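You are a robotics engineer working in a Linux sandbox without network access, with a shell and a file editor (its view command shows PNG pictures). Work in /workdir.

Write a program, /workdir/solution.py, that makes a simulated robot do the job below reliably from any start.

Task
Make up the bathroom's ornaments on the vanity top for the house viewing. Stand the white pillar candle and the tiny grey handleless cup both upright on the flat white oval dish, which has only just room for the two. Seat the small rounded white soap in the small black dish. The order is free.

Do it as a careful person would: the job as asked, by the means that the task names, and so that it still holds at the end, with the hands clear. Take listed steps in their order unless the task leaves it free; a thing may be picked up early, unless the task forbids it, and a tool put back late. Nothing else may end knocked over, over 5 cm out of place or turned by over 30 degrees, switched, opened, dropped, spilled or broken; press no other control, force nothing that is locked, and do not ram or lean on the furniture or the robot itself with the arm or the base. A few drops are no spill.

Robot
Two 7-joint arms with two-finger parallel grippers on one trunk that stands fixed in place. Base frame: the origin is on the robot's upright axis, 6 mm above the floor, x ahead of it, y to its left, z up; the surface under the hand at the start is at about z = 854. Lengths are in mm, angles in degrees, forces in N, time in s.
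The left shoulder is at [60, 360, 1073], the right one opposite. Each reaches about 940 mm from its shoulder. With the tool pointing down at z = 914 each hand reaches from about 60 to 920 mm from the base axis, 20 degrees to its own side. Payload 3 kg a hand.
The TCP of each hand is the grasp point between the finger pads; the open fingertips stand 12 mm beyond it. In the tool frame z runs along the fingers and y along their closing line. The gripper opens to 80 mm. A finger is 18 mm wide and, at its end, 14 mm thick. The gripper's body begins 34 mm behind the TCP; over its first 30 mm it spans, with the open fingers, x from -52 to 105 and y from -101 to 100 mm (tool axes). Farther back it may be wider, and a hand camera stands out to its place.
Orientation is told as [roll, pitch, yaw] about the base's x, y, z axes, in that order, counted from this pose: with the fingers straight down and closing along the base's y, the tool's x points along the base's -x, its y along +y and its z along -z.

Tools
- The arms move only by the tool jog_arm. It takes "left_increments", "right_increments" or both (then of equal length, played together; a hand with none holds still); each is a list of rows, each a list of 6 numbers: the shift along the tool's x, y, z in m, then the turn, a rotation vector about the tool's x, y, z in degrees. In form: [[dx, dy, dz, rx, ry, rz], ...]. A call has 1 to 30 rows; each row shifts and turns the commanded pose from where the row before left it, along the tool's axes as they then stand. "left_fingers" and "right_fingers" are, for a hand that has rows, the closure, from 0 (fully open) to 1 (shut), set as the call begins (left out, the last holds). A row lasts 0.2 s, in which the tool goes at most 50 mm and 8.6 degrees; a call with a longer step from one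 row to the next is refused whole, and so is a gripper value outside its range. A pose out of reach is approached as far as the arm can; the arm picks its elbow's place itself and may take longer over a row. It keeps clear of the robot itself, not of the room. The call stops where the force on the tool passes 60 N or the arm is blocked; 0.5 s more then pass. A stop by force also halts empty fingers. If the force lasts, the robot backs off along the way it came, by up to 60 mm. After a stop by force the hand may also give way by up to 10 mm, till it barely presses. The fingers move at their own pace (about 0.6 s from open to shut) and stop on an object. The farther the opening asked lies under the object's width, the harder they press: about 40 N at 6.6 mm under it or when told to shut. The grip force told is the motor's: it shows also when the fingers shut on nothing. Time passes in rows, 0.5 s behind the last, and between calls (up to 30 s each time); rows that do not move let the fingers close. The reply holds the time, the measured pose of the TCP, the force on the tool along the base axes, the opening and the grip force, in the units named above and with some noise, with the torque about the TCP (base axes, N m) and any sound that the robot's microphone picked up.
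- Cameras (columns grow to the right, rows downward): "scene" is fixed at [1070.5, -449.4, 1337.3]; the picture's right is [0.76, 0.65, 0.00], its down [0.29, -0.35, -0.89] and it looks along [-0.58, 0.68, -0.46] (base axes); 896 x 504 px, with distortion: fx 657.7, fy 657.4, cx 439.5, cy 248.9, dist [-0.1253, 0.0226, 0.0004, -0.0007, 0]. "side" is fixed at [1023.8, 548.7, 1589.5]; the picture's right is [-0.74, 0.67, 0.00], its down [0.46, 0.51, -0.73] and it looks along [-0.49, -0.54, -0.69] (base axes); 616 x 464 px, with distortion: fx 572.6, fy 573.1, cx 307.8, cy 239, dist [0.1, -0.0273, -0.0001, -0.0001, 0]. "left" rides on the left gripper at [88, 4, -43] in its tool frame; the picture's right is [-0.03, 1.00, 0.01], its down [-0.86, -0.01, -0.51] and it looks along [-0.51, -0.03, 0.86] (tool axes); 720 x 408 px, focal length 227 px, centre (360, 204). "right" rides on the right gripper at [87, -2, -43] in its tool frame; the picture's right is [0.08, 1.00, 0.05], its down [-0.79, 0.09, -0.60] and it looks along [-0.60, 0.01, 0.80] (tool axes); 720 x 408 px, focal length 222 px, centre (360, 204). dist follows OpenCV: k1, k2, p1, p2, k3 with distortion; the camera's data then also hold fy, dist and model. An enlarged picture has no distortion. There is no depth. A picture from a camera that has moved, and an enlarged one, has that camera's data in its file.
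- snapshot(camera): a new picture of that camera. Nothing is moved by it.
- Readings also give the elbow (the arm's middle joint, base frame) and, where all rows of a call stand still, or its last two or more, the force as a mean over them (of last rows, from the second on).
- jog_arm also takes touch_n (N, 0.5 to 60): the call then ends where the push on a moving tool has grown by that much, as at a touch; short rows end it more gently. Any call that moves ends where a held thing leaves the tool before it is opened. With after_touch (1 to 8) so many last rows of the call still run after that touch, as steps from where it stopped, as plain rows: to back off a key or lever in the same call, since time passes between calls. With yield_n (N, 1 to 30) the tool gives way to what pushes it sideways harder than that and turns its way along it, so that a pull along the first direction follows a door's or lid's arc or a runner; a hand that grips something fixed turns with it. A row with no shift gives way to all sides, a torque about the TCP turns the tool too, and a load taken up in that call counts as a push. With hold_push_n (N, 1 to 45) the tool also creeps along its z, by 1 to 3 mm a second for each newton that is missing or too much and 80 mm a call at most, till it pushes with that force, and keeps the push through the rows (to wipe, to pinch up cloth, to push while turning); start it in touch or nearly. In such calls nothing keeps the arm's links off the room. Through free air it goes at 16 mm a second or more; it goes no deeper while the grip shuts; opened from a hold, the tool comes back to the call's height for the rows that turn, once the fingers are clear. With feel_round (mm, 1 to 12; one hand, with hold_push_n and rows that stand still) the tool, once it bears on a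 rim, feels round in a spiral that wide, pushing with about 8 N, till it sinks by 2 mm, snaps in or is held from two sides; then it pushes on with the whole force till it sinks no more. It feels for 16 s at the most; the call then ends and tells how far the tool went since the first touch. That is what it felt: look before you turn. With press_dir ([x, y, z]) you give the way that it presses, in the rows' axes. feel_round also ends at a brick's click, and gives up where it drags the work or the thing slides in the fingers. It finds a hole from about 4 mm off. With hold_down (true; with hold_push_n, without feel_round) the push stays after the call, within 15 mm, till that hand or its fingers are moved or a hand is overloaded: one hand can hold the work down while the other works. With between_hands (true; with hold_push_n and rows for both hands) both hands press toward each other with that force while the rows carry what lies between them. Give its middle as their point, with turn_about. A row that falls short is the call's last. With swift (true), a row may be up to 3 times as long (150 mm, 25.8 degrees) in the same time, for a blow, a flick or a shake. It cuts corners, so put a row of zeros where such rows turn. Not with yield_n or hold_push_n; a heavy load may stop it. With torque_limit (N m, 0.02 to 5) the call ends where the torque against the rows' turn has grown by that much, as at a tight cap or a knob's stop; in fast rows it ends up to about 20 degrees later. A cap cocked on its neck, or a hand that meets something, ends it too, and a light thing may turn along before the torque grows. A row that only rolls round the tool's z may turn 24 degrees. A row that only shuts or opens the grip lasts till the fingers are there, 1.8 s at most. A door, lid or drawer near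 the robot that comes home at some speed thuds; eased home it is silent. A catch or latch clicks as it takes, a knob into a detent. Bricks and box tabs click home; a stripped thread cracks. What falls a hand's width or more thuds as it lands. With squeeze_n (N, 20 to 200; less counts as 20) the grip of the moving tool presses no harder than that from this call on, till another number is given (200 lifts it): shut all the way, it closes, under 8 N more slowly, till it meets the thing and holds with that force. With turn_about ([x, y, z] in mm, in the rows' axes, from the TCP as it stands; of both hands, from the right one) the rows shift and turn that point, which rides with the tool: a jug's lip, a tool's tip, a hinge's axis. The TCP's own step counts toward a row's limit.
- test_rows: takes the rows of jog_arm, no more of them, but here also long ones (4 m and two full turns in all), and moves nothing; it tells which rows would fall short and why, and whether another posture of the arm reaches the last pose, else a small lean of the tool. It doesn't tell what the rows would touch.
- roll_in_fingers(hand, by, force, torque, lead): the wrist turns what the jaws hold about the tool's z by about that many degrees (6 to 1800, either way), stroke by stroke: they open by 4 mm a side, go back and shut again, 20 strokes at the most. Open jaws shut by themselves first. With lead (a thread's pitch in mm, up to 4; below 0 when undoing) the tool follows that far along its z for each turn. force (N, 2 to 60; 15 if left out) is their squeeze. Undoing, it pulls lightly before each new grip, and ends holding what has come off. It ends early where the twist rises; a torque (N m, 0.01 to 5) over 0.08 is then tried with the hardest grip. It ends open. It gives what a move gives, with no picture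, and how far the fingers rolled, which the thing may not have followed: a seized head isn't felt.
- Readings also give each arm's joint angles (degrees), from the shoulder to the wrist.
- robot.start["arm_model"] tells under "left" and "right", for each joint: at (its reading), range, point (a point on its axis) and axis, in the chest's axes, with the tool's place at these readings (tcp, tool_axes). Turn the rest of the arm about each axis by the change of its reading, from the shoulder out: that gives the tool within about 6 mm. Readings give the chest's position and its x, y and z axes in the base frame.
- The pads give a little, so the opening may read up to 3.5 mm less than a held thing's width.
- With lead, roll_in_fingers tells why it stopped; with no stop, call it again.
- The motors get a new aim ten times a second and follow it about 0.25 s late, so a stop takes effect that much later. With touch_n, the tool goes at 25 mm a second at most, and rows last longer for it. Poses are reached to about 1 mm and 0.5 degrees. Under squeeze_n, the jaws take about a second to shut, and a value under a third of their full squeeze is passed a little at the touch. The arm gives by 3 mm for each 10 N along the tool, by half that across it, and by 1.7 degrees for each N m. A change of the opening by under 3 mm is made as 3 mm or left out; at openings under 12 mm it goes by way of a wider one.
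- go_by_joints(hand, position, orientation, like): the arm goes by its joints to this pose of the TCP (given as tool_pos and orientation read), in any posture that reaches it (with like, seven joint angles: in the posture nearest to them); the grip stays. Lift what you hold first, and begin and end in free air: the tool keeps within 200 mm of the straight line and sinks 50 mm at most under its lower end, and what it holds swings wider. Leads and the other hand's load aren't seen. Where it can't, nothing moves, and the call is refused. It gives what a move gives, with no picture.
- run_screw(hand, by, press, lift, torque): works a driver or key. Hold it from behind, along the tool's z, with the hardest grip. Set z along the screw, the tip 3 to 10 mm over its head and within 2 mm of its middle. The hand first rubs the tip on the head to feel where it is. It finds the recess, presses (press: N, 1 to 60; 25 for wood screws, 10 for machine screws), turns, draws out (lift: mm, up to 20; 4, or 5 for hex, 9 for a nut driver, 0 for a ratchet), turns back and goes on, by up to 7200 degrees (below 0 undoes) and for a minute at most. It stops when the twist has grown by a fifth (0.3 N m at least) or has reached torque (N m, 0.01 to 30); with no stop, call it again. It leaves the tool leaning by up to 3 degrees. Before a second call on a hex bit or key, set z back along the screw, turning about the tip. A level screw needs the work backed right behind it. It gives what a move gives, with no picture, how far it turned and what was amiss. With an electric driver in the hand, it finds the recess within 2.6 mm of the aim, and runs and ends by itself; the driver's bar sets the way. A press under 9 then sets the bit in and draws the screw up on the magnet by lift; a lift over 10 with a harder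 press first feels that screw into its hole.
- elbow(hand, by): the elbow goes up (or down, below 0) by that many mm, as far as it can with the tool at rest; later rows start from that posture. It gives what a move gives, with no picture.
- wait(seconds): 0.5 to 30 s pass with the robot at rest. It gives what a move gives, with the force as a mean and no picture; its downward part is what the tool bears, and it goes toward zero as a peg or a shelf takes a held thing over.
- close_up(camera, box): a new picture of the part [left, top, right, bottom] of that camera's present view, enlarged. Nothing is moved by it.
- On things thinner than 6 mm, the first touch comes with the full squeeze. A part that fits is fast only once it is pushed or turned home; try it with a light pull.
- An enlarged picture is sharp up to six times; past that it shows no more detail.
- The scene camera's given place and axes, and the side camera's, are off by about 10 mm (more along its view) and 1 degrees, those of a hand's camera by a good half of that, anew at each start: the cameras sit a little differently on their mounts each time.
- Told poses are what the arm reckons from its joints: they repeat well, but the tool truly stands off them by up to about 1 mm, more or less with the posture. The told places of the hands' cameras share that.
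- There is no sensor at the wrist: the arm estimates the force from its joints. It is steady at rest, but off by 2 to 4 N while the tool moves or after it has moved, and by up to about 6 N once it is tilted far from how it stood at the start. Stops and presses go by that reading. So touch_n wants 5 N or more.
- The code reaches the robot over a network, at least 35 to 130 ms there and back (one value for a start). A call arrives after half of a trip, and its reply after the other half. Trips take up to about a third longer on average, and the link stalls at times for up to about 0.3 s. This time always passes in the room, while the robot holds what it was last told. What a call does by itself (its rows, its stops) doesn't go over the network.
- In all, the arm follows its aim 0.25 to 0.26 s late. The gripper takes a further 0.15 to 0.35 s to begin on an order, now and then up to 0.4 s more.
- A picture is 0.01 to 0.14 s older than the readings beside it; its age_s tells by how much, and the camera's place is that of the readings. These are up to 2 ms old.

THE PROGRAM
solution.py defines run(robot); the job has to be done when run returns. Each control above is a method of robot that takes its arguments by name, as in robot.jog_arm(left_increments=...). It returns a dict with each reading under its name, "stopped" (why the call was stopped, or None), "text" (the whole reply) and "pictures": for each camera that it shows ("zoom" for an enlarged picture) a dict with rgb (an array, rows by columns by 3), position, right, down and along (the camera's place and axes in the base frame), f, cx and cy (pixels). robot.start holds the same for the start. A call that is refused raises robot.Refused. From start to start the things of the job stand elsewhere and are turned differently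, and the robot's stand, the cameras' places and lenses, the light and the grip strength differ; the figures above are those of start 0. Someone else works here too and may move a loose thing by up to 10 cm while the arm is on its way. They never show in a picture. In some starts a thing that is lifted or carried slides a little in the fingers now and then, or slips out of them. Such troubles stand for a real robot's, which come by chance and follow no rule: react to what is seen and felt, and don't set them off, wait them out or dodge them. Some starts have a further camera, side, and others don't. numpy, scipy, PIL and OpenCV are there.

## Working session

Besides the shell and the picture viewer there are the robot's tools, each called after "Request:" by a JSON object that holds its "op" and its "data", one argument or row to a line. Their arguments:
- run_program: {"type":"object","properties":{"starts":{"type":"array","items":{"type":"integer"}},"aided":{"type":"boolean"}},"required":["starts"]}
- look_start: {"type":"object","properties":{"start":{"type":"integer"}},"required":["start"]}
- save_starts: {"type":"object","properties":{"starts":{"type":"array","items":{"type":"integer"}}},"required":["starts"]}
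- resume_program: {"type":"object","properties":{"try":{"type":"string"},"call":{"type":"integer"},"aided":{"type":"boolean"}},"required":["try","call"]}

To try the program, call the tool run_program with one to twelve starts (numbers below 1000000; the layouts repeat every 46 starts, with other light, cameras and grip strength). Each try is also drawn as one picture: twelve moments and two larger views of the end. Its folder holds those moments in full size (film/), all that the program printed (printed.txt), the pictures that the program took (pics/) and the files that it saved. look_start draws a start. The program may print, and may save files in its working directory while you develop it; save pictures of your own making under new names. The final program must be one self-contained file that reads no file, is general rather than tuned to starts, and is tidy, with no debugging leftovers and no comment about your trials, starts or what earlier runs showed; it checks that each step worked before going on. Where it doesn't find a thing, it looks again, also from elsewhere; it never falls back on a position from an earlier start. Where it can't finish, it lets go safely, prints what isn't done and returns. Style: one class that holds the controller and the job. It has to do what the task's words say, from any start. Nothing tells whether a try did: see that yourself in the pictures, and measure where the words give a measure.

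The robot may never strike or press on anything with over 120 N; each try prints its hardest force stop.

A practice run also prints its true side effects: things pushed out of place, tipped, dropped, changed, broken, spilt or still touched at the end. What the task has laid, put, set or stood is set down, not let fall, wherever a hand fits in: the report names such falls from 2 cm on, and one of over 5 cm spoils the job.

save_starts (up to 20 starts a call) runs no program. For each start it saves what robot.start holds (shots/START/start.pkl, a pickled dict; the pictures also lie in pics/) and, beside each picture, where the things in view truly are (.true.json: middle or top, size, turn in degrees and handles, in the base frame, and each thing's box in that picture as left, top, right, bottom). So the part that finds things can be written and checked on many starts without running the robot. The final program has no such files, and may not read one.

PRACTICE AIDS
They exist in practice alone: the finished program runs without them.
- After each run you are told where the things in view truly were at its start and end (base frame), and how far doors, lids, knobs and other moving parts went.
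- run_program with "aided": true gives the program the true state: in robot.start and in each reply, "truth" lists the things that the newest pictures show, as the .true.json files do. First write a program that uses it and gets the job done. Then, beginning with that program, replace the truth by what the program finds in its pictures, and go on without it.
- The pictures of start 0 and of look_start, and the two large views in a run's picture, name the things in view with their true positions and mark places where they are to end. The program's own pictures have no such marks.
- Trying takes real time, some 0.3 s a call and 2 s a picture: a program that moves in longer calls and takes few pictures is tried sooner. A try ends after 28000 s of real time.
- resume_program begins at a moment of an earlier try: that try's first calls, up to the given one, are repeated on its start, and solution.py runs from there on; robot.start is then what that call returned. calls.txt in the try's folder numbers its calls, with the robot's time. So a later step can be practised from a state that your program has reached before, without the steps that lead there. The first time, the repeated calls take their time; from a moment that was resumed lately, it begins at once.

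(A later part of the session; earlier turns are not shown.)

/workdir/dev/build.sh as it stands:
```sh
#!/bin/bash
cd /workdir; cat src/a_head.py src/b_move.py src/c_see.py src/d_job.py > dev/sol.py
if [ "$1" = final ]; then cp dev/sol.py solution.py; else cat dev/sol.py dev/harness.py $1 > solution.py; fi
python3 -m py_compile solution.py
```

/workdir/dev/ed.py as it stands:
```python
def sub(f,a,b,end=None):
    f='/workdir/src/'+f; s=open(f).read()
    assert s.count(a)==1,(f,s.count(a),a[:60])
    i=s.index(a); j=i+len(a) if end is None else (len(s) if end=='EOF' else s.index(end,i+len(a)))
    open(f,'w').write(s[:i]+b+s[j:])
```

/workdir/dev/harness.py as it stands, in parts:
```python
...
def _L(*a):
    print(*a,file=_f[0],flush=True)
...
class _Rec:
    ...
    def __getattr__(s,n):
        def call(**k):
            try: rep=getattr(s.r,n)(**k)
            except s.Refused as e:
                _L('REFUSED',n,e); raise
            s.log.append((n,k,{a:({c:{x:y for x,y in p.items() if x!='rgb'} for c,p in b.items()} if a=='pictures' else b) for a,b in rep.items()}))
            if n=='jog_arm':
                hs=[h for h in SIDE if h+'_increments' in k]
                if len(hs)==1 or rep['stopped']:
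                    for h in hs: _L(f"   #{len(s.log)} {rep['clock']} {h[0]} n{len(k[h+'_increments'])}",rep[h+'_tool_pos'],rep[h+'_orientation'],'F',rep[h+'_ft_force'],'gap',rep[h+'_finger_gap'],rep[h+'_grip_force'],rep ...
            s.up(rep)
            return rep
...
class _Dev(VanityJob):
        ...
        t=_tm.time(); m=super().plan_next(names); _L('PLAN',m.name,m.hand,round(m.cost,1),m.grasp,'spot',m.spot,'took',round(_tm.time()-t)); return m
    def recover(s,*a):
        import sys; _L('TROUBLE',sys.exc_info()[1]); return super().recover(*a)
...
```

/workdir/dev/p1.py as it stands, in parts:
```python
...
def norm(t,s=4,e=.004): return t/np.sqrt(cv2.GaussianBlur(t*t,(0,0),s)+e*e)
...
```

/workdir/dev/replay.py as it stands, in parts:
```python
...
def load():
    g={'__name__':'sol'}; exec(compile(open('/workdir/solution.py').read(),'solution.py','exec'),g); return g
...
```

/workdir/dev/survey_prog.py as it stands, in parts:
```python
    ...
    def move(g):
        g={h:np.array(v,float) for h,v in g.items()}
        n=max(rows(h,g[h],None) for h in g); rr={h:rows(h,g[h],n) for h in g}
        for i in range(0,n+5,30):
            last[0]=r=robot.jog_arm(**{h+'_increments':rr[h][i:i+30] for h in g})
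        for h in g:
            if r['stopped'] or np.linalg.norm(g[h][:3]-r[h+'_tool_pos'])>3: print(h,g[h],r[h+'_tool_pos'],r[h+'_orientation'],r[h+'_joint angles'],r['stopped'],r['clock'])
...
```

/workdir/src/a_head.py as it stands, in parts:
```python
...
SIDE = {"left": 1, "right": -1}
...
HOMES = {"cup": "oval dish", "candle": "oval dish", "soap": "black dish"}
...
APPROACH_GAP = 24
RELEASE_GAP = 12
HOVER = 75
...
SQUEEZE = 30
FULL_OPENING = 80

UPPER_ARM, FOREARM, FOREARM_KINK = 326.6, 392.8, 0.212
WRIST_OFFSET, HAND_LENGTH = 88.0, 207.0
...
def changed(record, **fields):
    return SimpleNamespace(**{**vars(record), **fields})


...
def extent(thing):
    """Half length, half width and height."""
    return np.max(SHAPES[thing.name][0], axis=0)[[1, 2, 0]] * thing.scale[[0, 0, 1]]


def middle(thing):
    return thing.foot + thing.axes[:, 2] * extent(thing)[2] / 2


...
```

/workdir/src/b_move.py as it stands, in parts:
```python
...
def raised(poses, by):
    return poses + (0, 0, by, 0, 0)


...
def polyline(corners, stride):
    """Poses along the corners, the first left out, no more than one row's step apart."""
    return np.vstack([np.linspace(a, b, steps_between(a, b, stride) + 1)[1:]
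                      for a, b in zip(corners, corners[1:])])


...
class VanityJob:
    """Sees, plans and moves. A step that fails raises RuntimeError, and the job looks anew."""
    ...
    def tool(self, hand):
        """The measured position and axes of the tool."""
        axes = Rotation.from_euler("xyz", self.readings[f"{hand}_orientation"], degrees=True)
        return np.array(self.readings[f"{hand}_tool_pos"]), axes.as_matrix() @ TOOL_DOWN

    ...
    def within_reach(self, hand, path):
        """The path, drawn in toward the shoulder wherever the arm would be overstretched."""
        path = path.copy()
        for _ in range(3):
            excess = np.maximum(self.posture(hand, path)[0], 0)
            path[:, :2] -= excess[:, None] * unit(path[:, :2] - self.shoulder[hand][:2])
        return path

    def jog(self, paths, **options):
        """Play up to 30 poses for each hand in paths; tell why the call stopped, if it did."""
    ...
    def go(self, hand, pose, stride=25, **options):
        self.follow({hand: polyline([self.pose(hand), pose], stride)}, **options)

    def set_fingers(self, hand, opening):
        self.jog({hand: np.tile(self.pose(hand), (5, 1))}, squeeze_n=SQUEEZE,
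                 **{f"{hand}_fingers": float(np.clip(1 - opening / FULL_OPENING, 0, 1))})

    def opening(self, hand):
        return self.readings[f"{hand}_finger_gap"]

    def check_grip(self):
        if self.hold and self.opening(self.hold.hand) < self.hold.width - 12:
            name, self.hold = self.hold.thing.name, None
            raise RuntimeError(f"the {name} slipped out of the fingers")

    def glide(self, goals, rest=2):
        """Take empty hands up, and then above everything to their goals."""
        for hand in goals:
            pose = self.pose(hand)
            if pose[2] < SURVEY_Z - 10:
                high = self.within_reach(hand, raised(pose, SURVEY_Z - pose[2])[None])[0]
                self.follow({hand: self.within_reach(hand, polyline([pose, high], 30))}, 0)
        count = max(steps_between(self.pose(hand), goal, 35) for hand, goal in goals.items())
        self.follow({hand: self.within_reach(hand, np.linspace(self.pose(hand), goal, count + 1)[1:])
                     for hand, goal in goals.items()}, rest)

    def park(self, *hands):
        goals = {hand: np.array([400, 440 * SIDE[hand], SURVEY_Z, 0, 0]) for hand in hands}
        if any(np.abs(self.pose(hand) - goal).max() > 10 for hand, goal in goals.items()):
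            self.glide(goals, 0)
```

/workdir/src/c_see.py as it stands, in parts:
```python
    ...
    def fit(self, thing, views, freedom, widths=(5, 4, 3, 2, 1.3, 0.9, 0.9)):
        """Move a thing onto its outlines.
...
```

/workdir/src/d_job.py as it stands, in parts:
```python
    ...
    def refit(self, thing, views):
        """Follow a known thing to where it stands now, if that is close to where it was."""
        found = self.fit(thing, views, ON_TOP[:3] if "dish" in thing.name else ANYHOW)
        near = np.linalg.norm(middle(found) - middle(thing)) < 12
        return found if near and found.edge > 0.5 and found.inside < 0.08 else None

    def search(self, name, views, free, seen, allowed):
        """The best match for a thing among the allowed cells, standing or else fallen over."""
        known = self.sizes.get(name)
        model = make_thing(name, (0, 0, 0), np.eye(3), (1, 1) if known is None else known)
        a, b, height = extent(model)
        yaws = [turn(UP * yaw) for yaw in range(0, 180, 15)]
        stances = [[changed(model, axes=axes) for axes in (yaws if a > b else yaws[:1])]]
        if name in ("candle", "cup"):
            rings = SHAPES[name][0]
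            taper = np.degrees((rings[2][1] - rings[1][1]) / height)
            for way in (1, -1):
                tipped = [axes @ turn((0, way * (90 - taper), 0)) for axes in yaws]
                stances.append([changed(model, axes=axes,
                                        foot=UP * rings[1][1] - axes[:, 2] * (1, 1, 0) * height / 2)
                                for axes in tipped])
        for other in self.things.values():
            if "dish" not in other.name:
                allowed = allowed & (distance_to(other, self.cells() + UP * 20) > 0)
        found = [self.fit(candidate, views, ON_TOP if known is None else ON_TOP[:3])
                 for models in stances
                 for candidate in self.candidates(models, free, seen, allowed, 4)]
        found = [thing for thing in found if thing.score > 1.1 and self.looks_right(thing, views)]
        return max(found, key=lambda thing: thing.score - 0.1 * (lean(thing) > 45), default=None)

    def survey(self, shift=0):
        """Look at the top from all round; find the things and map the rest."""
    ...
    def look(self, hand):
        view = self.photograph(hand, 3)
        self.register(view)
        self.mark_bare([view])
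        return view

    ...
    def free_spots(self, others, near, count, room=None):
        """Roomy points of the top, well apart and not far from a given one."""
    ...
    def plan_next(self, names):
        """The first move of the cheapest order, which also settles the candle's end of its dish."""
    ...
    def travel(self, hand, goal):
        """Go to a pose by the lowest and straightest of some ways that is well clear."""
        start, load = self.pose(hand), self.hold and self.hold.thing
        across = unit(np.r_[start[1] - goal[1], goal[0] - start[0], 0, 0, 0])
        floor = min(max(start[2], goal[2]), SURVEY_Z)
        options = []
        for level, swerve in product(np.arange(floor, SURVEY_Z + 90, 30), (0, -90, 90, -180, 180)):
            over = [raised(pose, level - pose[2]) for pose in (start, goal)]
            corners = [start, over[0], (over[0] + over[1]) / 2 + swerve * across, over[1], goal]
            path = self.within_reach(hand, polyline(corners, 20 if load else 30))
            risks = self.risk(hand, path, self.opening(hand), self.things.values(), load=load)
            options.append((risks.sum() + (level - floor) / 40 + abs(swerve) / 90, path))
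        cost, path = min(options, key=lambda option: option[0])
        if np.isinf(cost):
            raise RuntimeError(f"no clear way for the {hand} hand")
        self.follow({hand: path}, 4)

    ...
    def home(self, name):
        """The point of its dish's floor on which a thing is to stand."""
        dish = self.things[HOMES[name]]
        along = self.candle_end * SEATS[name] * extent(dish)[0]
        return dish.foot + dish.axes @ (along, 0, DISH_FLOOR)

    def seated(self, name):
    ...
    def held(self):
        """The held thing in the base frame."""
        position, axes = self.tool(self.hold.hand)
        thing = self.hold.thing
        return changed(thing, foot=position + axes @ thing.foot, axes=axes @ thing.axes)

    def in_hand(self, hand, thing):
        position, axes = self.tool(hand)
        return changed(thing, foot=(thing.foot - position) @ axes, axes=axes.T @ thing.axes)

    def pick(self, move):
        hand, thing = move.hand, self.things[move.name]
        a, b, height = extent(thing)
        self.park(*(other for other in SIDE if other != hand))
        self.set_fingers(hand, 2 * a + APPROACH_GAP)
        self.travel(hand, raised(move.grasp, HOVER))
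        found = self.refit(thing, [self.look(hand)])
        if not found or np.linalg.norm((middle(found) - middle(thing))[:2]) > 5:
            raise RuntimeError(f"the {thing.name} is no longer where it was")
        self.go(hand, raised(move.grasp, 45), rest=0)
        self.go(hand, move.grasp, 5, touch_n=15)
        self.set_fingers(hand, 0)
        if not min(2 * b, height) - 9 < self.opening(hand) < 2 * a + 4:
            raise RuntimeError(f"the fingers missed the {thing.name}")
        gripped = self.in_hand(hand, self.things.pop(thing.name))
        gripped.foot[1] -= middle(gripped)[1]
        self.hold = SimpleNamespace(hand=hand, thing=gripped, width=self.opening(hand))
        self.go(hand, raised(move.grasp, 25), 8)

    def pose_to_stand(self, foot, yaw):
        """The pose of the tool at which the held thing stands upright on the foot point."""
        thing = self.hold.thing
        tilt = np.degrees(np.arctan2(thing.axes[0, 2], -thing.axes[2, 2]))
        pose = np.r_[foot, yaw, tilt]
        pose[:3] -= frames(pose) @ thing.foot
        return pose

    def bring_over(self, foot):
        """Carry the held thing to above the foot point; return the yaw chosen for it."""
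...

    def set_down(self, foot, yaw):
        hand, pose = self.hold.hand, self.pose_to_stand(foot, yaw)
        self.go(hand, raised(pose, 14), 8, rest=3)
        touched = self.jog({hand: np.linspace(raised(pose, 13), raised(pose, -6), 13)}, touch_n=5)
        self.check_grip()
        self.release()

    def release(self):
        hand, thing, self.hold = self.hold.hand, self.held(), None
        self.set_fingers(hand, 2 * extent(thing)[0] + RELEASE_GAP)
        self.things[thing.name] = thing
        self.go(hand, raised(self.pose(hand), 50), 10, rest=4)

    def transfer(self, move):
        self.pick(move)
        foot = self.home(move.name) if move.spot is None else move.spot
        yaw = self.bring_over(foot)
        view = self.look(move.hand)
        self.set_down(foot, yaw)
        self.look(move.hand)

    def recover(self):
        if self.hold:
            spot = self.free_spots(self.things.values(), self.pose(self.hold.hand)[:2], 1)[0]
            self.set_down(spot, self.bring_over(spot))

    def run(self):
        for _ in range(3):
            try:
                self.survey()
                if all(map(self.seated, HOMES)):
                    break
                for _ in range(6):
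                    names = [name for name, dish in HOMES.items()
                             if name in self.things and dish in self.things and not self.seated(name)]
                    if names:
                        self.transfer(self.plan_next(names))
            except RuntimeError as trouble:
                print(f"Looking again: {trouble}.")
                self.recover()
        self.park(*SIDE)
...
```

```bash
cd /workdir; cut -c1-210 runs/006_start2/dev.txt
```

```text
   #1 1.0 l n2 [527.1, 187.2, 1175.4] [0.0, 0.0, 0.0] F [2.3, 1.3, 0.0] gap 80.0 0.1  
   #2 2.4 r n3 [537.0, -233.3, 1175.4] [0.0, 0.0, 0.0] F [-0.5, 0.3, 0.9] gap 80.0 0.0  
STOCK at 120
note oval dish oval dish mid [757.4 166.8 866.5] yaw 90 lean 0.0 sc 1.00,0.98 e0.72 o0.88 i0.00 ERR [-0.6 -0.2 -0.5] tilt 0
note black dish black dish mid [765.3 -96.9 866.4] yaw 116 lean 0.0 sc 1.00,0.96 e0.91 o0.92 i0.00 ERR [ 0.3  0.1 -0.6] tilt 0
note candle candle mid [758.2 415.  896.6] yaw -1 lean 0.0 sc 1.01,0.99 e0.69 o0.79 i0.00 ERR [ 0.2 -0.  -3.4] tilt 0
note cup cup mid [ 603.5 -217.2  886.6] yaw -2 lean 0.0 sc 0.99,0.98 e0.78 o0.91 i0.00 ERR [ 0.5 -0.2 -1.4] tilt 0
note soap soap mid [ 586.9 -318.6  879.3] yaw 69 lean 0.0 sc 1.03,0.98 e0.65 o0.91 i0.00 ERR [-0.1 -0.6 -0.7] tilt 0
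top 861.1 took 17 {'cup': (False, array([-382.9,  156.7,    0. ])), 'candle': (False, array([248.2,  -2.6,   0. ])), 'soap': (False, array([-119.5,  258.3,    0. ]))}
PLAN candle left 0.2 [758.2 415.  922.2  28.9   0. ] spot None took 1
   #121 76.0 r n26 [399.4, -439.6, 1174.2] [-0.3, -0.5, -0.2] F [0.1, 1.1, -1.1] gap 80.0 0.0  
   #122 77.6 l n5 [800.1, 450.1, 1174.7] [0.1, 20.0, -179.7] F [1.4, 0.1, 0.1] gap 74.1 0.0  
   #123 84.3 l n30 [751.7, 425.8, 1174.8] [0.2, 0.8, 22.1] F [1.9, 0.7, 1.4] gap 74.1 0.1  
   #124 87.1 l n11 [758.2, 414.4, 997.0] [0.0, -0.1, 28.6] F [2.5, 1.6, 0.3] gap 74.1 0.1  
  fit1 candle mid [757.3 414.4 894.7] yaw 5 lean 3.2 sc 1.01,0.99 e0.69 o0.89 i0.00 moved [-0.9 -0.6 -1.9]  ERR [-0.7 -0.6 -5.3] tilt 0
   #134 89.6 l n2 [758.3, 414.8, 967.6] [0.0, 0.0, 29.1] F [1.5, 2.2, 0.6] gap 74.1 0.0  
   #135 92.6 l n12 [758.7, 415.0, 922.2] [0.0, -0.1, 29.1] F [0.7, 1.1, 0.9] gap 74.1 0.1  
   #136 95.4 l n5 [758.7, 415.2, 922.3] [0.0, -0.1, 28.6] F [0.3, 0.5, 0.9] gap 49.9 25.0  
   #137 97.2 l n6 [758.0, 415.1, 946.9] [0.0, 0.0, 29.1] F [1.9, 1.5, -1.7] gap 49.9 24.4  
     T held pillar candle [ 0.  -0.1 22.9] tilt 0 z [886.0, 963.0] belief [ 0.5  0.  25.7]
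   #138 102.0 l n20 [758.7, 144.6, 962.6] [0.1, -0.1, 29.7] F [1.0, 0.0, -0.6] gap 49.6 23.8  
     T held pillar candle [-1.3 -0.3 22.6] tilt 0 z [901.0, 978.0] belief [ 0.5  0.  25.7]
   #148 105.2 l n6 [757.8, 144.7, 939.8] [0.1, -0.1, 30.2] F [0.8, 0.4, -0.3] gap 49.6 23.2  
     T held pillar candle [-1.1 -0.4 22.8] tilt 0 z [879.0, 955.0] belief [ 0.5  0.  25.7]
   #149 108.2 l n13 [758.2, 144.8, 926.8] [-0.4, -0.1, 30.2] F [0.6, 1.5, 1.6] gap 49.6 23.7 stopped in row 12 (left hand): the force on the tool changed by as much as was asked; the commanded pose now lies on 
     T held pillar candle [-2.1  0.3 22.8] tilt 1 z [865.0, 943.0] belief [ 0.5  0.  25.7]
   #150 109.8 l n5 [758.2, 144.7, 926.8] [0.1, -0.1, 30.2] F [0.1, 0.4, 0.8] gap 61.7 0.0  
   #151 112.4 l n10 [758.1, 144.8, 976.4] [0.1, 0.0, 30.2] F [0.7, -0.2, 0.3] gap 61.7 0.0  
PLAN cup left 0.3 [ 603.5 -217.2  904.9  -77.1  -10. ] spot None took 0
   #161 115.5 l n5 [758.1, 144.7, 976.4] [0.1, 0.0, 30.2] F [0.6, 0.0, 0.2] gap 64.5 0.0  
   #162 120.7 l n22 [602.0, -216.1, 980.5] [-0.1, -10.0, -77.1] F [0.8, 1.7, -0.6] gap 64.5 0.0  
  fit1 cup mid [ 603.4 -216.8  887.5] yaw -1 lean 0.6 sc 0.99,0.98 e0.73 o0.92 i0.00 moved [-0.1  0.4  0.9]  ERR [ 0.4  0.2 -0.5] tilt 0
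   #172 123.1 l n2 [603.9, -217.9, 950.2] [-0.1, -10.1, -77.1] F [2.2, 0.6, 0.2] gap 64.5 0.1  
   #173 126.1 l n12 [603.4, -216.3, 905.0] [-0.1, -10.0, -77.1] F [1.4, 0.5, 0.1] gap 64.5 0.0  
   #174 127.7 l n5 [603.4, -216.3, 905.0] [0.4, -9.8, -77.2] F [1.2, -0.1, -0.5] gap 41.5 28.7  
   #175 129.6 l n6 [603.7, -217.1, 929.5] [-0.1, -10.0, -77.1] F [2.6, 0.5, 0.7] gap 35.6 0.0 stopped in row 6 (left hand): the held thing left the tool; the commanded pose is now the measured one ['stopped in 
     T held votive cup [ 7.   1.4 40.9] tilt 0 z [861.0, 914.0] belief [ 2.2  0.  18.3]
   #176 136.4 l n30 [757.4, 197.1, 974.3] [0.2, -9.9, -79.9] F [1.5, 0.6, -0.3] gap 0.0 0.2  
     T held votive cup [-360.4 -223.2  149.7] tilt 0 z [861.0, 914.0] belief [ 2.2  0.  18.3]
TROUBLE the cup slipped out of the fingers
   #177 138.4 l n7 [758.5, 197.2, 1174.0] [-0.1, -9.8, -79.8] F [1.9, 1.3, -0.9] gap 0.0 0.2  
STOCK at 295
note oval dish oval dish mid [757.7 166.9 866.5] yaw 91 lean 0.0 sc 1.00,0.98 e0.68 o0.88 i0.00 ERR [-0.3 -0.1 -0.5] tilt 0
note black dish black dish mid [765.3 -96.8 866.4] yaw 116 lean 0.0 sc 1.00,0.96 e0.91 o0.93 i0.00 ERR [ 0.3  0.2 -0.6] tilt 0
note soap soap mid [ 586.4 -318.2  878.1] yaw 86 lean 8.2 sc 1.03,0.98 e0.67 o0.87 i0.01 ERR [-0.6 -0.2 -1.9] tilt 0
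note candle candle mid [759.5 144.9 899.6] yaw -4 lean 1.4 sc 1.01,0.99 e0.70 o0.74 i0.00 ERR [-0.5 -0.1 -4.4] tilt 0
note cup cup mid [ 604.9 -216.5  886.6] yaw -1 lean 0.0 sc 0.99,0.98 e0.78 o0.93 i0.00 ERR [-0.1  0.5 -1.4] tilt 0
top 861.1 took 9 {'cup': (False, array([-381.6,  157.1,    0.1])), 'candle': (True, array([-21.3,  -2.1,   3. ])), 'soap': (False, array([-122. ,  259.1,   -1. ]))}
PLAN cup left 0.3 [ 604.9 -216.5  905.   -76.4  -10. ] spot None took 0
   #296 204.6 r n26 [400.0, -440.1, 1174.9] [-0.2, -0.3, -0.1] F [-0.5, 0.7, -0.8] gap 80.0 0.1  
   #297 206.2 l n5 [799.4, 450.5, 1174.6] [0.1, 19.7, -179.7] F [0.9, 1.6, -0.1] gap 64.8 0.0  
   #298 212.9 l n30 [604.3, -217.0, 1036.0] [0.3, -9.9, -76.6] F [1.2, 0.8, 0.7] gap 64.8 0.0  
   #299 214.7 l n6 [605.0, -216.7, 978.6] [-0.2, -10.1, -76.5] F [1.2, 1.2, 0.2] gap 64.8 0.0  
  fit1 cup mid [ 604.9 -216.1  887.5] yaw -2 lean 0.4 sc 0.99,0.98 e0.73 o0.93 i0.00 moved [-0.   0.5  0.9]  ERR [-0.1  0.9 -0.5] tilt 0
   #309 217.1 l n2 [605.3, -216.2, 949.5] [-0.2, -10.1, -76.5] F [1.2, 1.0, 0.5] gap 64.8 0.0  
   #310 220.0 l n11 [604.9, -216.9, 905.9] [0.2, -9.9, -76.1] F [1.4, 1.1, -0.5] gap 64.8 0.1  
   #311 222.3 l n5 [604.9, -216.9, 906.0] [0.2, -9.9, -76.1] F [1.5, 1.2, -0.5] gap 41.9 24.4  
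   #312 223.9 l n5 [605.0, -216.3, 930.0] [-0.3, -10.1, -76.5] F [1.5, 1.0, -0.6] gap 41.9 24.0  
     T held votive cup [ 3.4  0.2 17.7] tilt 0 z [885.0, 938.0] belief [ 3.7  0.  19. ]
   #313 230.7 l n30 [757.6, 195.5, 945.4] [0.0, -10.0, -79.8] F [1.3, 1.1, -0.7] gap 41.9 24.2  
     T held votive cup [ 3.8 -0.5 18. ] tilt 0 z [901.0, 953.0] belief [ 3.7  0.  19. ]
   #314 232.1 l n4 [757.5, 195.5, 944.4] [0.0, -9.9, -80.3] F [0.7, 0.5, 0.0] gap 41.9 24.5  
     T held votive cup [ 3.7 -0.4 18. ] tilt 0 z [900.0, 952.0] belief [ 3.7  0.  19. ]
   #324 235.3 l n6 [757.6, 196.5, 924.2] [0.0, -10.0, -79.8] F [0.8, 1.2, -0.9] gap 41.9 24.7  
     T held votive cup [ 3.7 -0.5 17.8] tilt 0 z [880.0, 932.0] belief [ 3.7  0.  19. ]
   #325 238.3 l n13 [757.9, 195.7, 909.9] [0.3, -9.8, -80.1] F [1.6, 1.1, 1.4] gap 41.9 24.4 stopped in row 12 (left hand): the force on the tool changed by as much as was asked; the commanded pose now lies on 
     T held votive cup [ 3.3  0.1 17.6] tilt 0 z [865.0, 918.0] belief [ 3.7  0.  19. ]
   #326 239.9 l n5 [757.5, 195.8, 909.9] [0.0, -9.4, -80.1] F [1.1, 1.6, -1.1] gap 52.7 0.0  
   #327 242.5 l n10 [756.8, 196.2, 959.7] [0.0, -9.4, -80.1] F [0.7, -0.7, -0.9] gap 52.7 0.1  
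PLAN soap right 6.1 [ 586.4 -318.2  883.9   86.2    0. ] spot None took 0
   #337 246.3 l n8 [758.5, 197.2, 1175.6] [0.0, -9.4, -80.1] F [0.1, 1.2, 0.4] gap 52.7 0.0  
   #338 249.5 l n13 [399.5, 440.8, 1173.6] [-0.2, 0.0, 0.1] F [1.1, 1.9, 0.3] gap 52.7 0.1  
   #339 251.1 r n5 [400.1, -440.2, 1174.8] [-0.3, -0.2, 0.2] F [-2.0, 1.1, -0.3] gap 75.0 0.1  
   #340 257.2 r n27 [587.1, -317.0, 959.9] [-0.1, -0.4, 86.2] F [-1.0, -0.5, 0.2] gap 75.0 0.1  
  fit1 soap mid [ 586.9 -316.1  877.4] yaw 92 lean 7.9 sc 1.03,0.98 e0.64 o0.88 i0.00 moved [ 0.5  2.  -0.7]  ERR [-0.1  1.9 -2.6] tilt 0
   #350 259.7 r n2 [586.3, -317.6, 928.7] [0.2, 0.0, 86.2] F [-1.2, 0.6, 0.5] gap 75.0 0.0  
   #351 262.5 r n11 [586.1, -319.0, 884.4] [-0.1, 0.3, 86.2] F [-0.6, -0.1, 0.7] gap 75.0 0.1  
   #352 264.1 r n5 [586.1, -318.9, 884.5] [-0.1, 0.3, 86.2] F [-0.6, 0.0, 0.6] gap 40.6 27.9  
   #353 265.9 r n6 [587.0, -318.5, 908.4] [0.3, -0.1, 86.2] F [-0.8, 0.5, -1.0] gap 40.6 24.5  
     T held guest soap [-0.5  0.   3.4] tilt 1 z [885.0, 924.0] belief [-0.8  0.   6.4]
   #354 267.8 r n22 [626.9, -268.6, 924.8] [-0.2, -1.9, 93.7] F [-1.5, -0.9, 0.2] gap 22.6 0.1 stopped in row 5 (right hand): the held thing left the tool; the commanded pose is now the measured one ['stopped i
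     T held guest soap [13.2 72.  42.1] tilt 108 z [853.0, 910.0] belief [-0.8  0.   6.4]
TROUBLE the soap slipped out of the fingers
   #355 270.2 r n9 [626.8, -269.2, 1175.7] [-0.3, -1.9, 93.8] F [-1.7, 0.3, -0.6] gap 0.0 31.7  
STOCK at 473
note oval dish oval dish mid [757.7 166.9 866.5] yaw 91 lean 0.0 sc 1.00,0.98 e0.69 o0.84 i0.00 ERR [-0.3 -0.1 -0.5] tilt 0
note black dish black dish mid [765.4 -96.9 866.4] yaw 116 lean 0.0 sc 1.00,0.96 e0.91 o0.94 i0.00 ERR [ 0.4  0.1 -0.6] tilt 0
note candle candle mid [759.5 145.  900.2] yaw -6 lean 1.2 sc 1.01,0.99 e0.75 o0.71 i0.00 ERR [-0.5 -0.  -3.8] tilt 0
note cup cup mid [756.7 197.1 890.7] yaw -6 lean 0.6 sc 0.99,0.98 e0.85 o0.80 i0.00 ERR [-0.3  0.1 -1.3] tilt 0
note soap soap mid [ 556.6 -284.7  879.6] yaw 37 lean 0.0 sc 1.03,0.98 e0.57 o0.84 i0.00 ERR [ 0.6  0.3 -2.4] tilt 108
top 861.4 took 9 {'cup': (True, array([30.4,  1. ,  4.1])), 'candle': (True, array([-21.4,  -2.1,   3.6])), 'soap': (False, array([-75.4, 270.5,   0.3]))}
PLAN soap right 5.9 [ 556.6 -284.7  885.4   36.8    0. ] spot None took 0
   #474 336.6 l n26 [399.2, 439.7, 1174.8] [-0.4, -0.1, 0.3] F [1.5, 1.4, -0.3] gap 52.7 0.0  
   #475 338.8 r n5 [790.6, -90.4, 1174.4] [0.0, 25.1, 179.9] F [-0.8, 0.7, -0.3] gap 75.3 0.0  
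   #476 345.5 r n30 [556.2, -284.0, 987.4] [-0.1, 0.1, 36.8] F [-1.3, 0.2, 0.5] gap 75.3 0.0  
   #477 347.1 r n5 [557.0, -285.2, 959.9] [0.0, 0.0, 36.8] F [-1.0, -0.4, 0.6] gap 75.3 0.1  
  fit1 soap mid [ 558.  -284.3  877.2] yaw 64 lean 2.4 sc 1.03,0.98 e0.60 o0.96 i0.00 moved [ 1.3  0.4 -2.4]  ERR [ 2.   0.7 -4.8] tilt 108
   #487 349.6 r n2 [557.1, -284.0, 930.2] [-0.1, 0.1, 36.8] F [-1.5, 0.5, 0.6] gap 75.3 0.1  
   #488 352.4 r n11 [556.4, -284.8, 885.6] [0.0, 0.0, 36.8] F [-1.0, 0.2, 0.7] gap 75.3 0.1  
   #489 355.0 r n5 [556.4, -284.8, 885.8] [0.0, -0.1, 36.8] F [-1.1, 0.5, -0.5] gap 46.2 24.3  
   #490 356.8 r n6 [556.0, -285.2, 909.4] [0.0, -0.1, 36.8] F [-0.9, 1.0, -1.4] gap 46.2 24.4  
     T held guest soap [-0.1  0.2  4.4] tilt 108 z [876.0, 934.0] belief [-0.2  0.   6.2]
   #491 358.9 r n22 [609.5, -236.9, 925.3] [0.1, -0.4, 58.0] F [-0.8, -0.9, -0.1] gap 19.5 0.0 stopped in row 6 (right hand): the held thing left the tool; the commanded pose is now the measured one ['stopped i
     T held guest soap [55.8 50.8 44. ] tilt 159 z [855.0, 907.0] belief [-0.2  0.   6.2]
TROUBLE the soap slipped out of the fingers
   #492 361.4 r n9 [610.0, -236.9, 1175.0] [0.1, -0.5, 58.1] F [-0.2, 0.7, -0.4] gap 0.0 16.6  
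```

View /workdir/runs/006_start2/film.png

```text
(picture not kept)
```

```bash
cd /workdir; grep -v "^note" runs/006_start5/dev.txt | cut -c1-150 | grep -B1 -A1 "held\|fit1\|PLAN\|^top" | cut -c1-140 | grep -v "^--" | head -70; python3 - <<'E'
import pickle
s,log=pickle.load(open('runs/006_start2/calls.pkl','rb'))
for i in (148,174,353):
    print(i,repr(log[i][2]['stopped'])); print([l for l in log[i][2]['text'].split('\n') if not l.startswith(('left','right','chest'))]); print([k for k in log[i][2] if not k.startswith(('left','right'))])
E
cat runs/006_start2/printed.txt; ls runs/006_start2
```

```text
STOCK at 119
top 849.9 took 23 {'cup': (False, array([-44. , 175.2,   0. ])), 'candle': (False, array([-128.9, -137.4,    0. ])), 'soap': (False, array([
PLAN cup left 0.1 [665.1 269.9 893.7  12.2   0. ] spot None took 1
   #120 75.8 r n26 [399.3, -439.7, 1174.4] [-0.1, -0.2, -0.3] F [1.7, -1.1, 0.2] gap 80.1 0.0  
   #123 87.5 l n10 [664.6, 270.3, 969.6] [0.1, 0.0, 12.1] F [0.0, 1.1, -0.1] gap 64.9 0.0  
  fit1 cup mid [665.3 270.  875.7] yaw -3 lean 2.9 sc 0.98,0.98 e0.74 o0.94 i0.00 moved [0.3 0.1 0.3]  ERR [ 0.3  0.  -0.3] tilt 0
   #133 90.0 l n2 [665.2, 269.8, 937.9] [0.1, 0.0, 12.6] F [0.0, 0.8, 0.9] gap 64.9 0.1  
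   #136 96.3 l n6 [665.4, 270.2, 919.1] [-0.4, -0.1, 12.1] F [-1.1, 1.1, -1.1] gap 41.7 27.2  
     T held votive cup [ 0.5  0.  18.1] tilt 0 z [875.0, 928.0] belief [ 0.4  0.  18.5]
   #137 100.3 l n16 [767.5, 126.9, 932.5] [0.2, -0.1, 10.3] F [-0.5, 1.2, -0.5] gap 41.7 27.3  
     T held votive cup [ 0.5  0.1 17.5] tilt 0 z [889.0, 941.0] belief [ 0.4  0.  18.5]
   #147 103.6 l n6 [767.1, 126.7, 911.6] [0.0, 0.3, 9.8] F [-1.2, 1.4, 0.6] gap 41.7 27.3  
     T held votive cup [ 1.1 -0.5 17.6] tilt 0 z [868.0, 920.0] belief [ 0.4  0.  18.5]
   #148 106.7 l n13 [767.4, 126.1, 897.9] [0.2, -0.1, 9.8] F [-0.8, 1.3, 1.2] gap 41.7 27.4 stopped in row 12 (left hand): the force on the 
     T held votive cup [ 0.4 -0.1 16.9] tilt 0 z [854.0, 907.0] belief [ 0.4  0.  18.5]
   #149 108.3 l n5 [767.3, 126.2, 898.0] [-0.3, -0.3, 9.8] F [-0.5, 0.9, 1.0] gap 52.5 0.0  
   #150 110.9 l n10 [767.3, 125.9, 947.6] [0.2, -0.1, 9.8] F [-0.3, 0.7, 0.6] gap 52.5 0.1  
PLAN candle left 0.4 [ 751.3  -42.4  911.1 -192.8   10. ] spot None took 0
   #160 114.1 l n5 [767.2, 126.4, 947.8] [-0.3, -0.3, 9.8] F [-1.0, 1.1, -0.1] gap 74.6 0.0  
   #162 123.1 l n7 [750.9, -42.8, 986.4] [-0.3, 10.0, 167.2] F [-1.1, 2.2, 1.5] gap 74.6 0.1  
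  fit1 candle mid [751.4 -42.4 884. ] yaw -1 lean 0.9 sc 1.02,0.99 e0.75 o0.89 i0.00 moved [ 0.1  0.  -1.5]  ERR [ 0.4  0.6 -5. ] tilt 0
   #172 125.6 l n2 [751.4, -42.6, 956.2] [-0.3, 10.0, 167.2] F [0.2, 0.1, 1.1] gap 74.6 0.0  
   #175 132.2 l n6 [751.5, -42.4, 936.3] [-0.3, 10.0, 167.2] F [-0.4, 0.4, -1.0] gap 49.6 27.6  
     T held pillar candle [-3.5 -0.4 22. ] tilt 0 z [875.0, 952.0] belief [-3.9  0.  25.4]
   #176 137.2 l n21 [811.2, 153.0, 948.8] [0.4, 9.8, -170.2] F [-1.0, 0.4, 0.5] gap 49.5 26.5  
     T held pillar candle [-3.1 -0.  22.6] tilt 1 z [887.0, 964.0] belief [-3.9  0.  25.4]
   #186 140.6 l n6 [810.4, 152.6, 929.1] [0.0, 10.1, -169.8] F [-0.4, 2.0, 0.3] gap 49.5 26.6  
     T held pillar candle [-3.4 -0.3 22.9] tilt 0 z [868.0, 945.0] belief [-3.9  0.  25.4]
   #187 143.7 l n13 [811.6, 152.8, 915.7] [-0.1, 10.1, -170.3] F [0.0, 0.0, 1.6] gap 49.5 26.7 stopped in row 12 (left hand): the force on t
     T held pillar candle [-3.6 -0.1 22.4] tilt 0 z [854.0, 931.0] belief [-3.9  0.  25.4]
   #188 145.3 l n5 [811.6, 152.8, 915.7] [-0.1, 10.1, -170.3] F [0.0, 0.1, 1.3] gap 62.4 0.0  
   #189 147.9 l n10 [811.5, 153.3, 965.4] [-0.1, 10.1, -170.3] F [-0.6, 0.9, 0.1] gap 62.4 0.1  
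PLAN soap right 5.8 [ 823.9 -147.3  874.5   58.7  -10. ] spot None took 0
   #199 151.7 l n8 [788.4, 160.7, 1174.5] [0.2, 9.8, -170.2] F [-0.6, 1.0, -0.3] gap 62.4 0.1  
   #203 166.4 r n1 [823.7, -147.8, 949.9] [0.1, -10.2, 58.7] F [1.8, -0.3, 1.2] gap 75.0 0.2  
  fit1 soap mid [ 825.2 -147.4  867.3] yaw 67 lean 0.5 sc 1.03,1.01 e0.58 o0.94 i0.00 moved [ 1.2 -0.1 -1.3]  ERR [ 0.2  0.6 -1.7] tilt 0
   #213 168.9 r n2 [824.5, -147.6, 920.0] [0.1, -10.2, 58.7] F [0.4, -1.8, 1.9] gap 75.0 0.1  
   #216 175.4 r n6 [824.6, -147.6, 900.1] [0.0, -10.0, 58.7] F [1.7, 0.5, -1.1] gap 40.6 26.8  
     T held guest soap [ 0.8 -0.5  4. ] tilt 1 z [877.0, 915.0] belief [ 0.9 -0.   5. ]
   #217 179.9 r n18 [610.9, -70.0, 911.7] [0.1, -9.5, 110.1] F [1.8, -0.9, 1.5] gap 40.6 27.0  
     T held guest soap [ 0.8 -0.1  4.6] tilt 0 z [888.0, 927.0] belief [ 0.9 -0.   5. ]
   #227 183.2 r n6 [611.5, -69.6, 891.4] [-0.4, -9.6, 110.2] F [-0.5, -1.9, 2.1] gap 40.6 27.2  
     T held guest soap [ 1.3 -0.3  4.2] tilt 1 z [868.0, 907.0] belief [ 0.9 -0.   5. ]
   #228 186.2 r n13 [612.3, -69.6, 877.7] [0.2, -10.0, 109.6] F [0.2, -1.5, 2.3] gap 40.6 26.8 stopped in row 12 (right hand): the force on 
     T held guest soap [1.1 0.4 4.6] tilt 0 z [854.0, 893.0] belief [ 0.9 -0.   5. ]
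   #229 187.8 r n5 [612.3, -69.6, 877.7] [0.2, -10.0, 109.6] F [0.4, -1.5, 2.3] gap 63.6 0.1  
STOCK at 358
top 850.0 took 8 {'cup': (True, array([-29.9,  -0.2,   3.6])), 'candle': (True, array([22.6, -0.1,  4. ])), 'soap': (True, array([-0.4, -0.9
148 "stopped in row 12 (left hand): the force on the tool changed by as much as was asked; the commanded pose now lies on the row's line, as far along as the tool got"
['clock: 108.2', "stopped in row 12 (left hand): the force on the tool changed by as much as was asked; the commanded pose now lies on the row's line, as far along as the tool got"]
['stopped', 'text', 'clock', 'chest position', 'chest axes', 'stopped in row 12 (left hand)', 'truth', 'pictures']
174 'stopped in row 6 (left hand): the held thing left the tool; the commanded pose is now the measured one'
['clock: 129.6', 'stopped in row 6 (left hand): the held thing left the tool; the commanded pose is now the measured one']
['stopped', 'text', 'clock', 'chest position', 'chest axes', 'stopped in row 6 (left hand)', 'truth', 'pictures']
353 'stopped in row 5 (right hand): the held thing left the tool; the commanded pose is now the measured one'
['clock: 267.8', 'stopped in row 5 (right hand): the held thing left the tool; the commanded pose is now the measured one']
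['stopped', 'text', 'clock', 'chest position', 'chest axes', 'stopped in row 5 (right hand)', 'truth', 'pictures']
Looking again: the cup slipped out of the fingers.
Looking again: the soap slipped out of the fingers.
Looking again: the soap slipped out of the fingers.
calls.pkl
calls.txt
dev.txt
film
film.png
pics
printed.txt
solution.py
```

```bash
cd /workdir/dev && cat > e_.py <<'E'
from ed import sub
sub('b_move.py','''    def check_grip(self):''','''    def check_grip(self):
        if self.hold and "left the tool" in (self.readings["stopped"] or ""):
            self.readings = self.robot.wait(seconds=1.5)  # till the fingers have come to a stop
        if self.hold and self.opening(self.hold.hand) < EMPTY_OPENING:
            name, self.hold = self.hold.thing.name, None
            raise RuntimeError(f"the {name} slipped out of the fingers")

''',end='    def glide')
sub('a_head.py','FULL_OPENING = 80\n','FULL_OPENING = 80\nEMPTY_OPENING = 20\n')
sub('d_job.py','''            path = self.within_reach(hand, polyline(corners, 20 if load else 30))''','''            path = self.within_reach(hand, polyline(corners, 12 if load else 30))''')
sub('d_job.py','''    def pick(self, move):''','''    def fit_in_hand(self, view):
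        """The held thing as the view shows it, in the tool's axes; it can only move between the pads."""
        axes = self.tool(self.hold.hand)[1]
        freedom = np.zeros((3, 8))
        freedom[0, :3], freedom[1, :3], freedom[2, 3:6] = 4 * axes[:, 0], 6 * axes[:, 2], 0.15 * axes[:, 1]
        found = self.fit(self.held(), [view], freedom[:2 if self.hold.thing.name == "soap" else 3])
        return self.in_hand(self.hold.hand, found)

    def allow_for_slide(self, view):
        """Move the held thing by as much as it is seen to have moved since it was gripped."""
        hold = self.hold
        now = self.fit_in_hand(view)
        if now.edge > 0.45 and np.linalg.norm(now.foot - hold.seen.foot) > 2:
            spin = now.axes @ hold.seen.axes.T
            hold.thing = changed(hold.thing, foot=now.foot + spin @ (hold.thing.foot - hold.seen.foot),
                                 axes=spin @ hold.thing.axes)
            hold.seen = now

    def pick(self, move):
        hand, thing = move.hand, self.things[move.name]
        a, b, height = extent(thing)
        self.park(*(other for other in SIDE if other != hand))
        self.set_fingers(hand, 2 * a + APPROACH_GAP)
        self.travel(hand, raised(move.grasp, HOVER))
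        found = self.refit(thing, [self.look(hand)])
        if not found or np.linalg.norm((middle(found) - middle(thing))[:2]) > 4:
            raise RuntimeError(f"the {thing.name} is no longer where it was")
        self.go(hand, raised(move.grasp, 45), rest=0)
        self.go(hand, move.grasp, 5, touch_n=15)
        self.set_fingers(hand, 0)
        if not min(2 * b, height) - 9 < self.opening(hand) < 2 * a + 4:
            self.set_fingers(hand, self.opening(hand) + RELEASE_GAP)
            raise RuntimeError(f"the fingers missed the {thing.name}")
        gripped = self.in_hand(hand, self.things.pop(thing.name))
        gripped.foot[1] -= middle(gripped)[1]
        self.hold = SimpleNamespace(hand=hand, thing=gripped)
        self.hold.seen = self.fit_in_hand(self.look(hand))
        self.go(hand, raised(move.grasp, 25), 8)

''',end='    def pose_to_stand')
sub('d_job.py','''    def set_down(self, foot, yaw):''','''    def set_down(self, foot, yaw):
        """Lower the held thing till it is felt to stand; tell how far above the foot point that is."""
        hand, pose = self.hold.hand, self.pose_to_stand(foot, yaw)
        self.go(hand, raised(pose, 28), 8, rest=3)
        height = 28
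        for _ in range(5):
            levels = np.r_[28:10:-4, 10:-9:-1.5]
            touched = self.jog({hand: np.array([raised(pose, z) for z in levels[levels < height]])},
                               touch_n=5)
            self.check_grip()
            before, height = height, self.pose(hand)[2] - pose[2]
            if not touched or height < 2 or before - height < 0.7:
                break
        return height

    def release(self):
        hand, thing, self.hold = self.hold.hand, self.held(), None
        self.set_fingers(hand, 2 * extent(thing)[0] + RELEASE_GAP)
        self.things[thing.name] = thing
        self.go(hand, raised(self.pose(hand), HOVER), 10, rest=4)

    def transfer(self, move):
        self.pick(move)
        foot = self.home(move.name) if move.spot is None else move.spot
        yaw = self.bring_over(foot)
        view = self.look(move.hand)
        self.allow_for_slide(view)
        if move.spot is None:
            dish = self.things[HOMES[move.name]]
            found = self.refit(dish, [view])
            if not found or np.linalg.norm(found.foot - dish.foot) > 3:
                raise RuntimeError(f"the {dish.name} is no longer where it was")
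        if abs(self.set_down(foot, yaw)) > 5:
            raise RuntimeError(f"the {move.name} did not come to stand at the right height")
        self.release()
        self.refit(self.things[move.name], [self.look(move.hand)])

    def recover(self):
        if self.hold:
            spot = self.free_spots(self.things.values(), self.pose(self.hold.hand)[:2], 1)[0]
            self.set_down(spot, self.bring_over(spot))
            self.release()

    def run(self):
        for _ in range(8):
            try:
                self.survey()
                if all(map(self.seated, HOMES)):
                    break
                for _ in range(6):
                    names = [name for name, dish in HOMES.items()
                             if name in self.things and dish in self.things and not self.seated(name)]
                    if names:
                        self.transfer(self.plan_next(names))
            except RuntimeError as trouble:
                print(f"Looking again: {trouble}.")
                try:
                    self.recover()
                except RuntimeError as trouble:
                    print(trouble)
        self.park(*SIDE)


def run(robot):
    VanityJob(robot).run()
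''',end='EOF')
sub('c_see.py','''        for other in self.things.values():
            if other.name != thing.name and''','''        for other in list(self.things.values()) + ([self.held()] if self.hold else []):
            if other.name != thing.name and''')
E
python3 e_.py
python3 - <<'E'
s=open('/workdir/dev/harness.py').read()
s=s.replace("rep['stopped'] or '',[l for l in rep['text'].split('\\n') if not l.startswith(('left','right','chest','clock'))] or '')","(rep['stopped'] or '')[:70],[l for l in rep['text'].split('\\n') if not l.startswith(('left','right','chest','clock','stopped'))] or '')")
s=s.replace("    def recover(s,*a):","""    def fit_in_hand(s,view):
        r=super().fit_in_hand(view); _L('  INHAND',r.name,'foot',r.foot,'mid',middle(r),'ry',round(np.degrees(np.arctan2(r.axes[0,2],-r.axes[2,2])),1),'belief foot',s.hold.thing.foot); return r
    def set_down(s,*a):
        h=super().set_down(*a); _L('  TOUCH at',round(h,1)); return h
    def register(s,view):
        e=view.eye.copy(); super().register(view); _L('  reg',view.eye-e)
    def recover(s,*a):""")
open('/workdir/dev/harness.py','w').write(s)
E
./build.sh; python3 - <<'E'
import pickle
s,log=pickle.load(open('/workdir/runs/006_start2/calls.pkl','rb'))
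print([t for t in log[353][2]['truth'] if 'soap' in t['name']])
E
```

```text
[{'name': 'guest soap', 'centre': [556.0, -285.0, 882.0], 'size': [50.0, 42.0, 38.0], 'yaw': 73.0, 'tilt': 108, 'foot_top_z': [853.0, 910.0]}, {'name': 'guest soap dish', 'top': [765.0, -97.0, 865.0], 'size': [43.0, 40.0], 'yaw': 116.0}, {'name': 'small soap dish', 'centre': [765.0, -97.0, 867.0], 'size': [67.0, 62.0, 12.0], 'yaw': 116.0, 'tilt': 0, 'foot_top_z': [861.0, 873.0]}]
```

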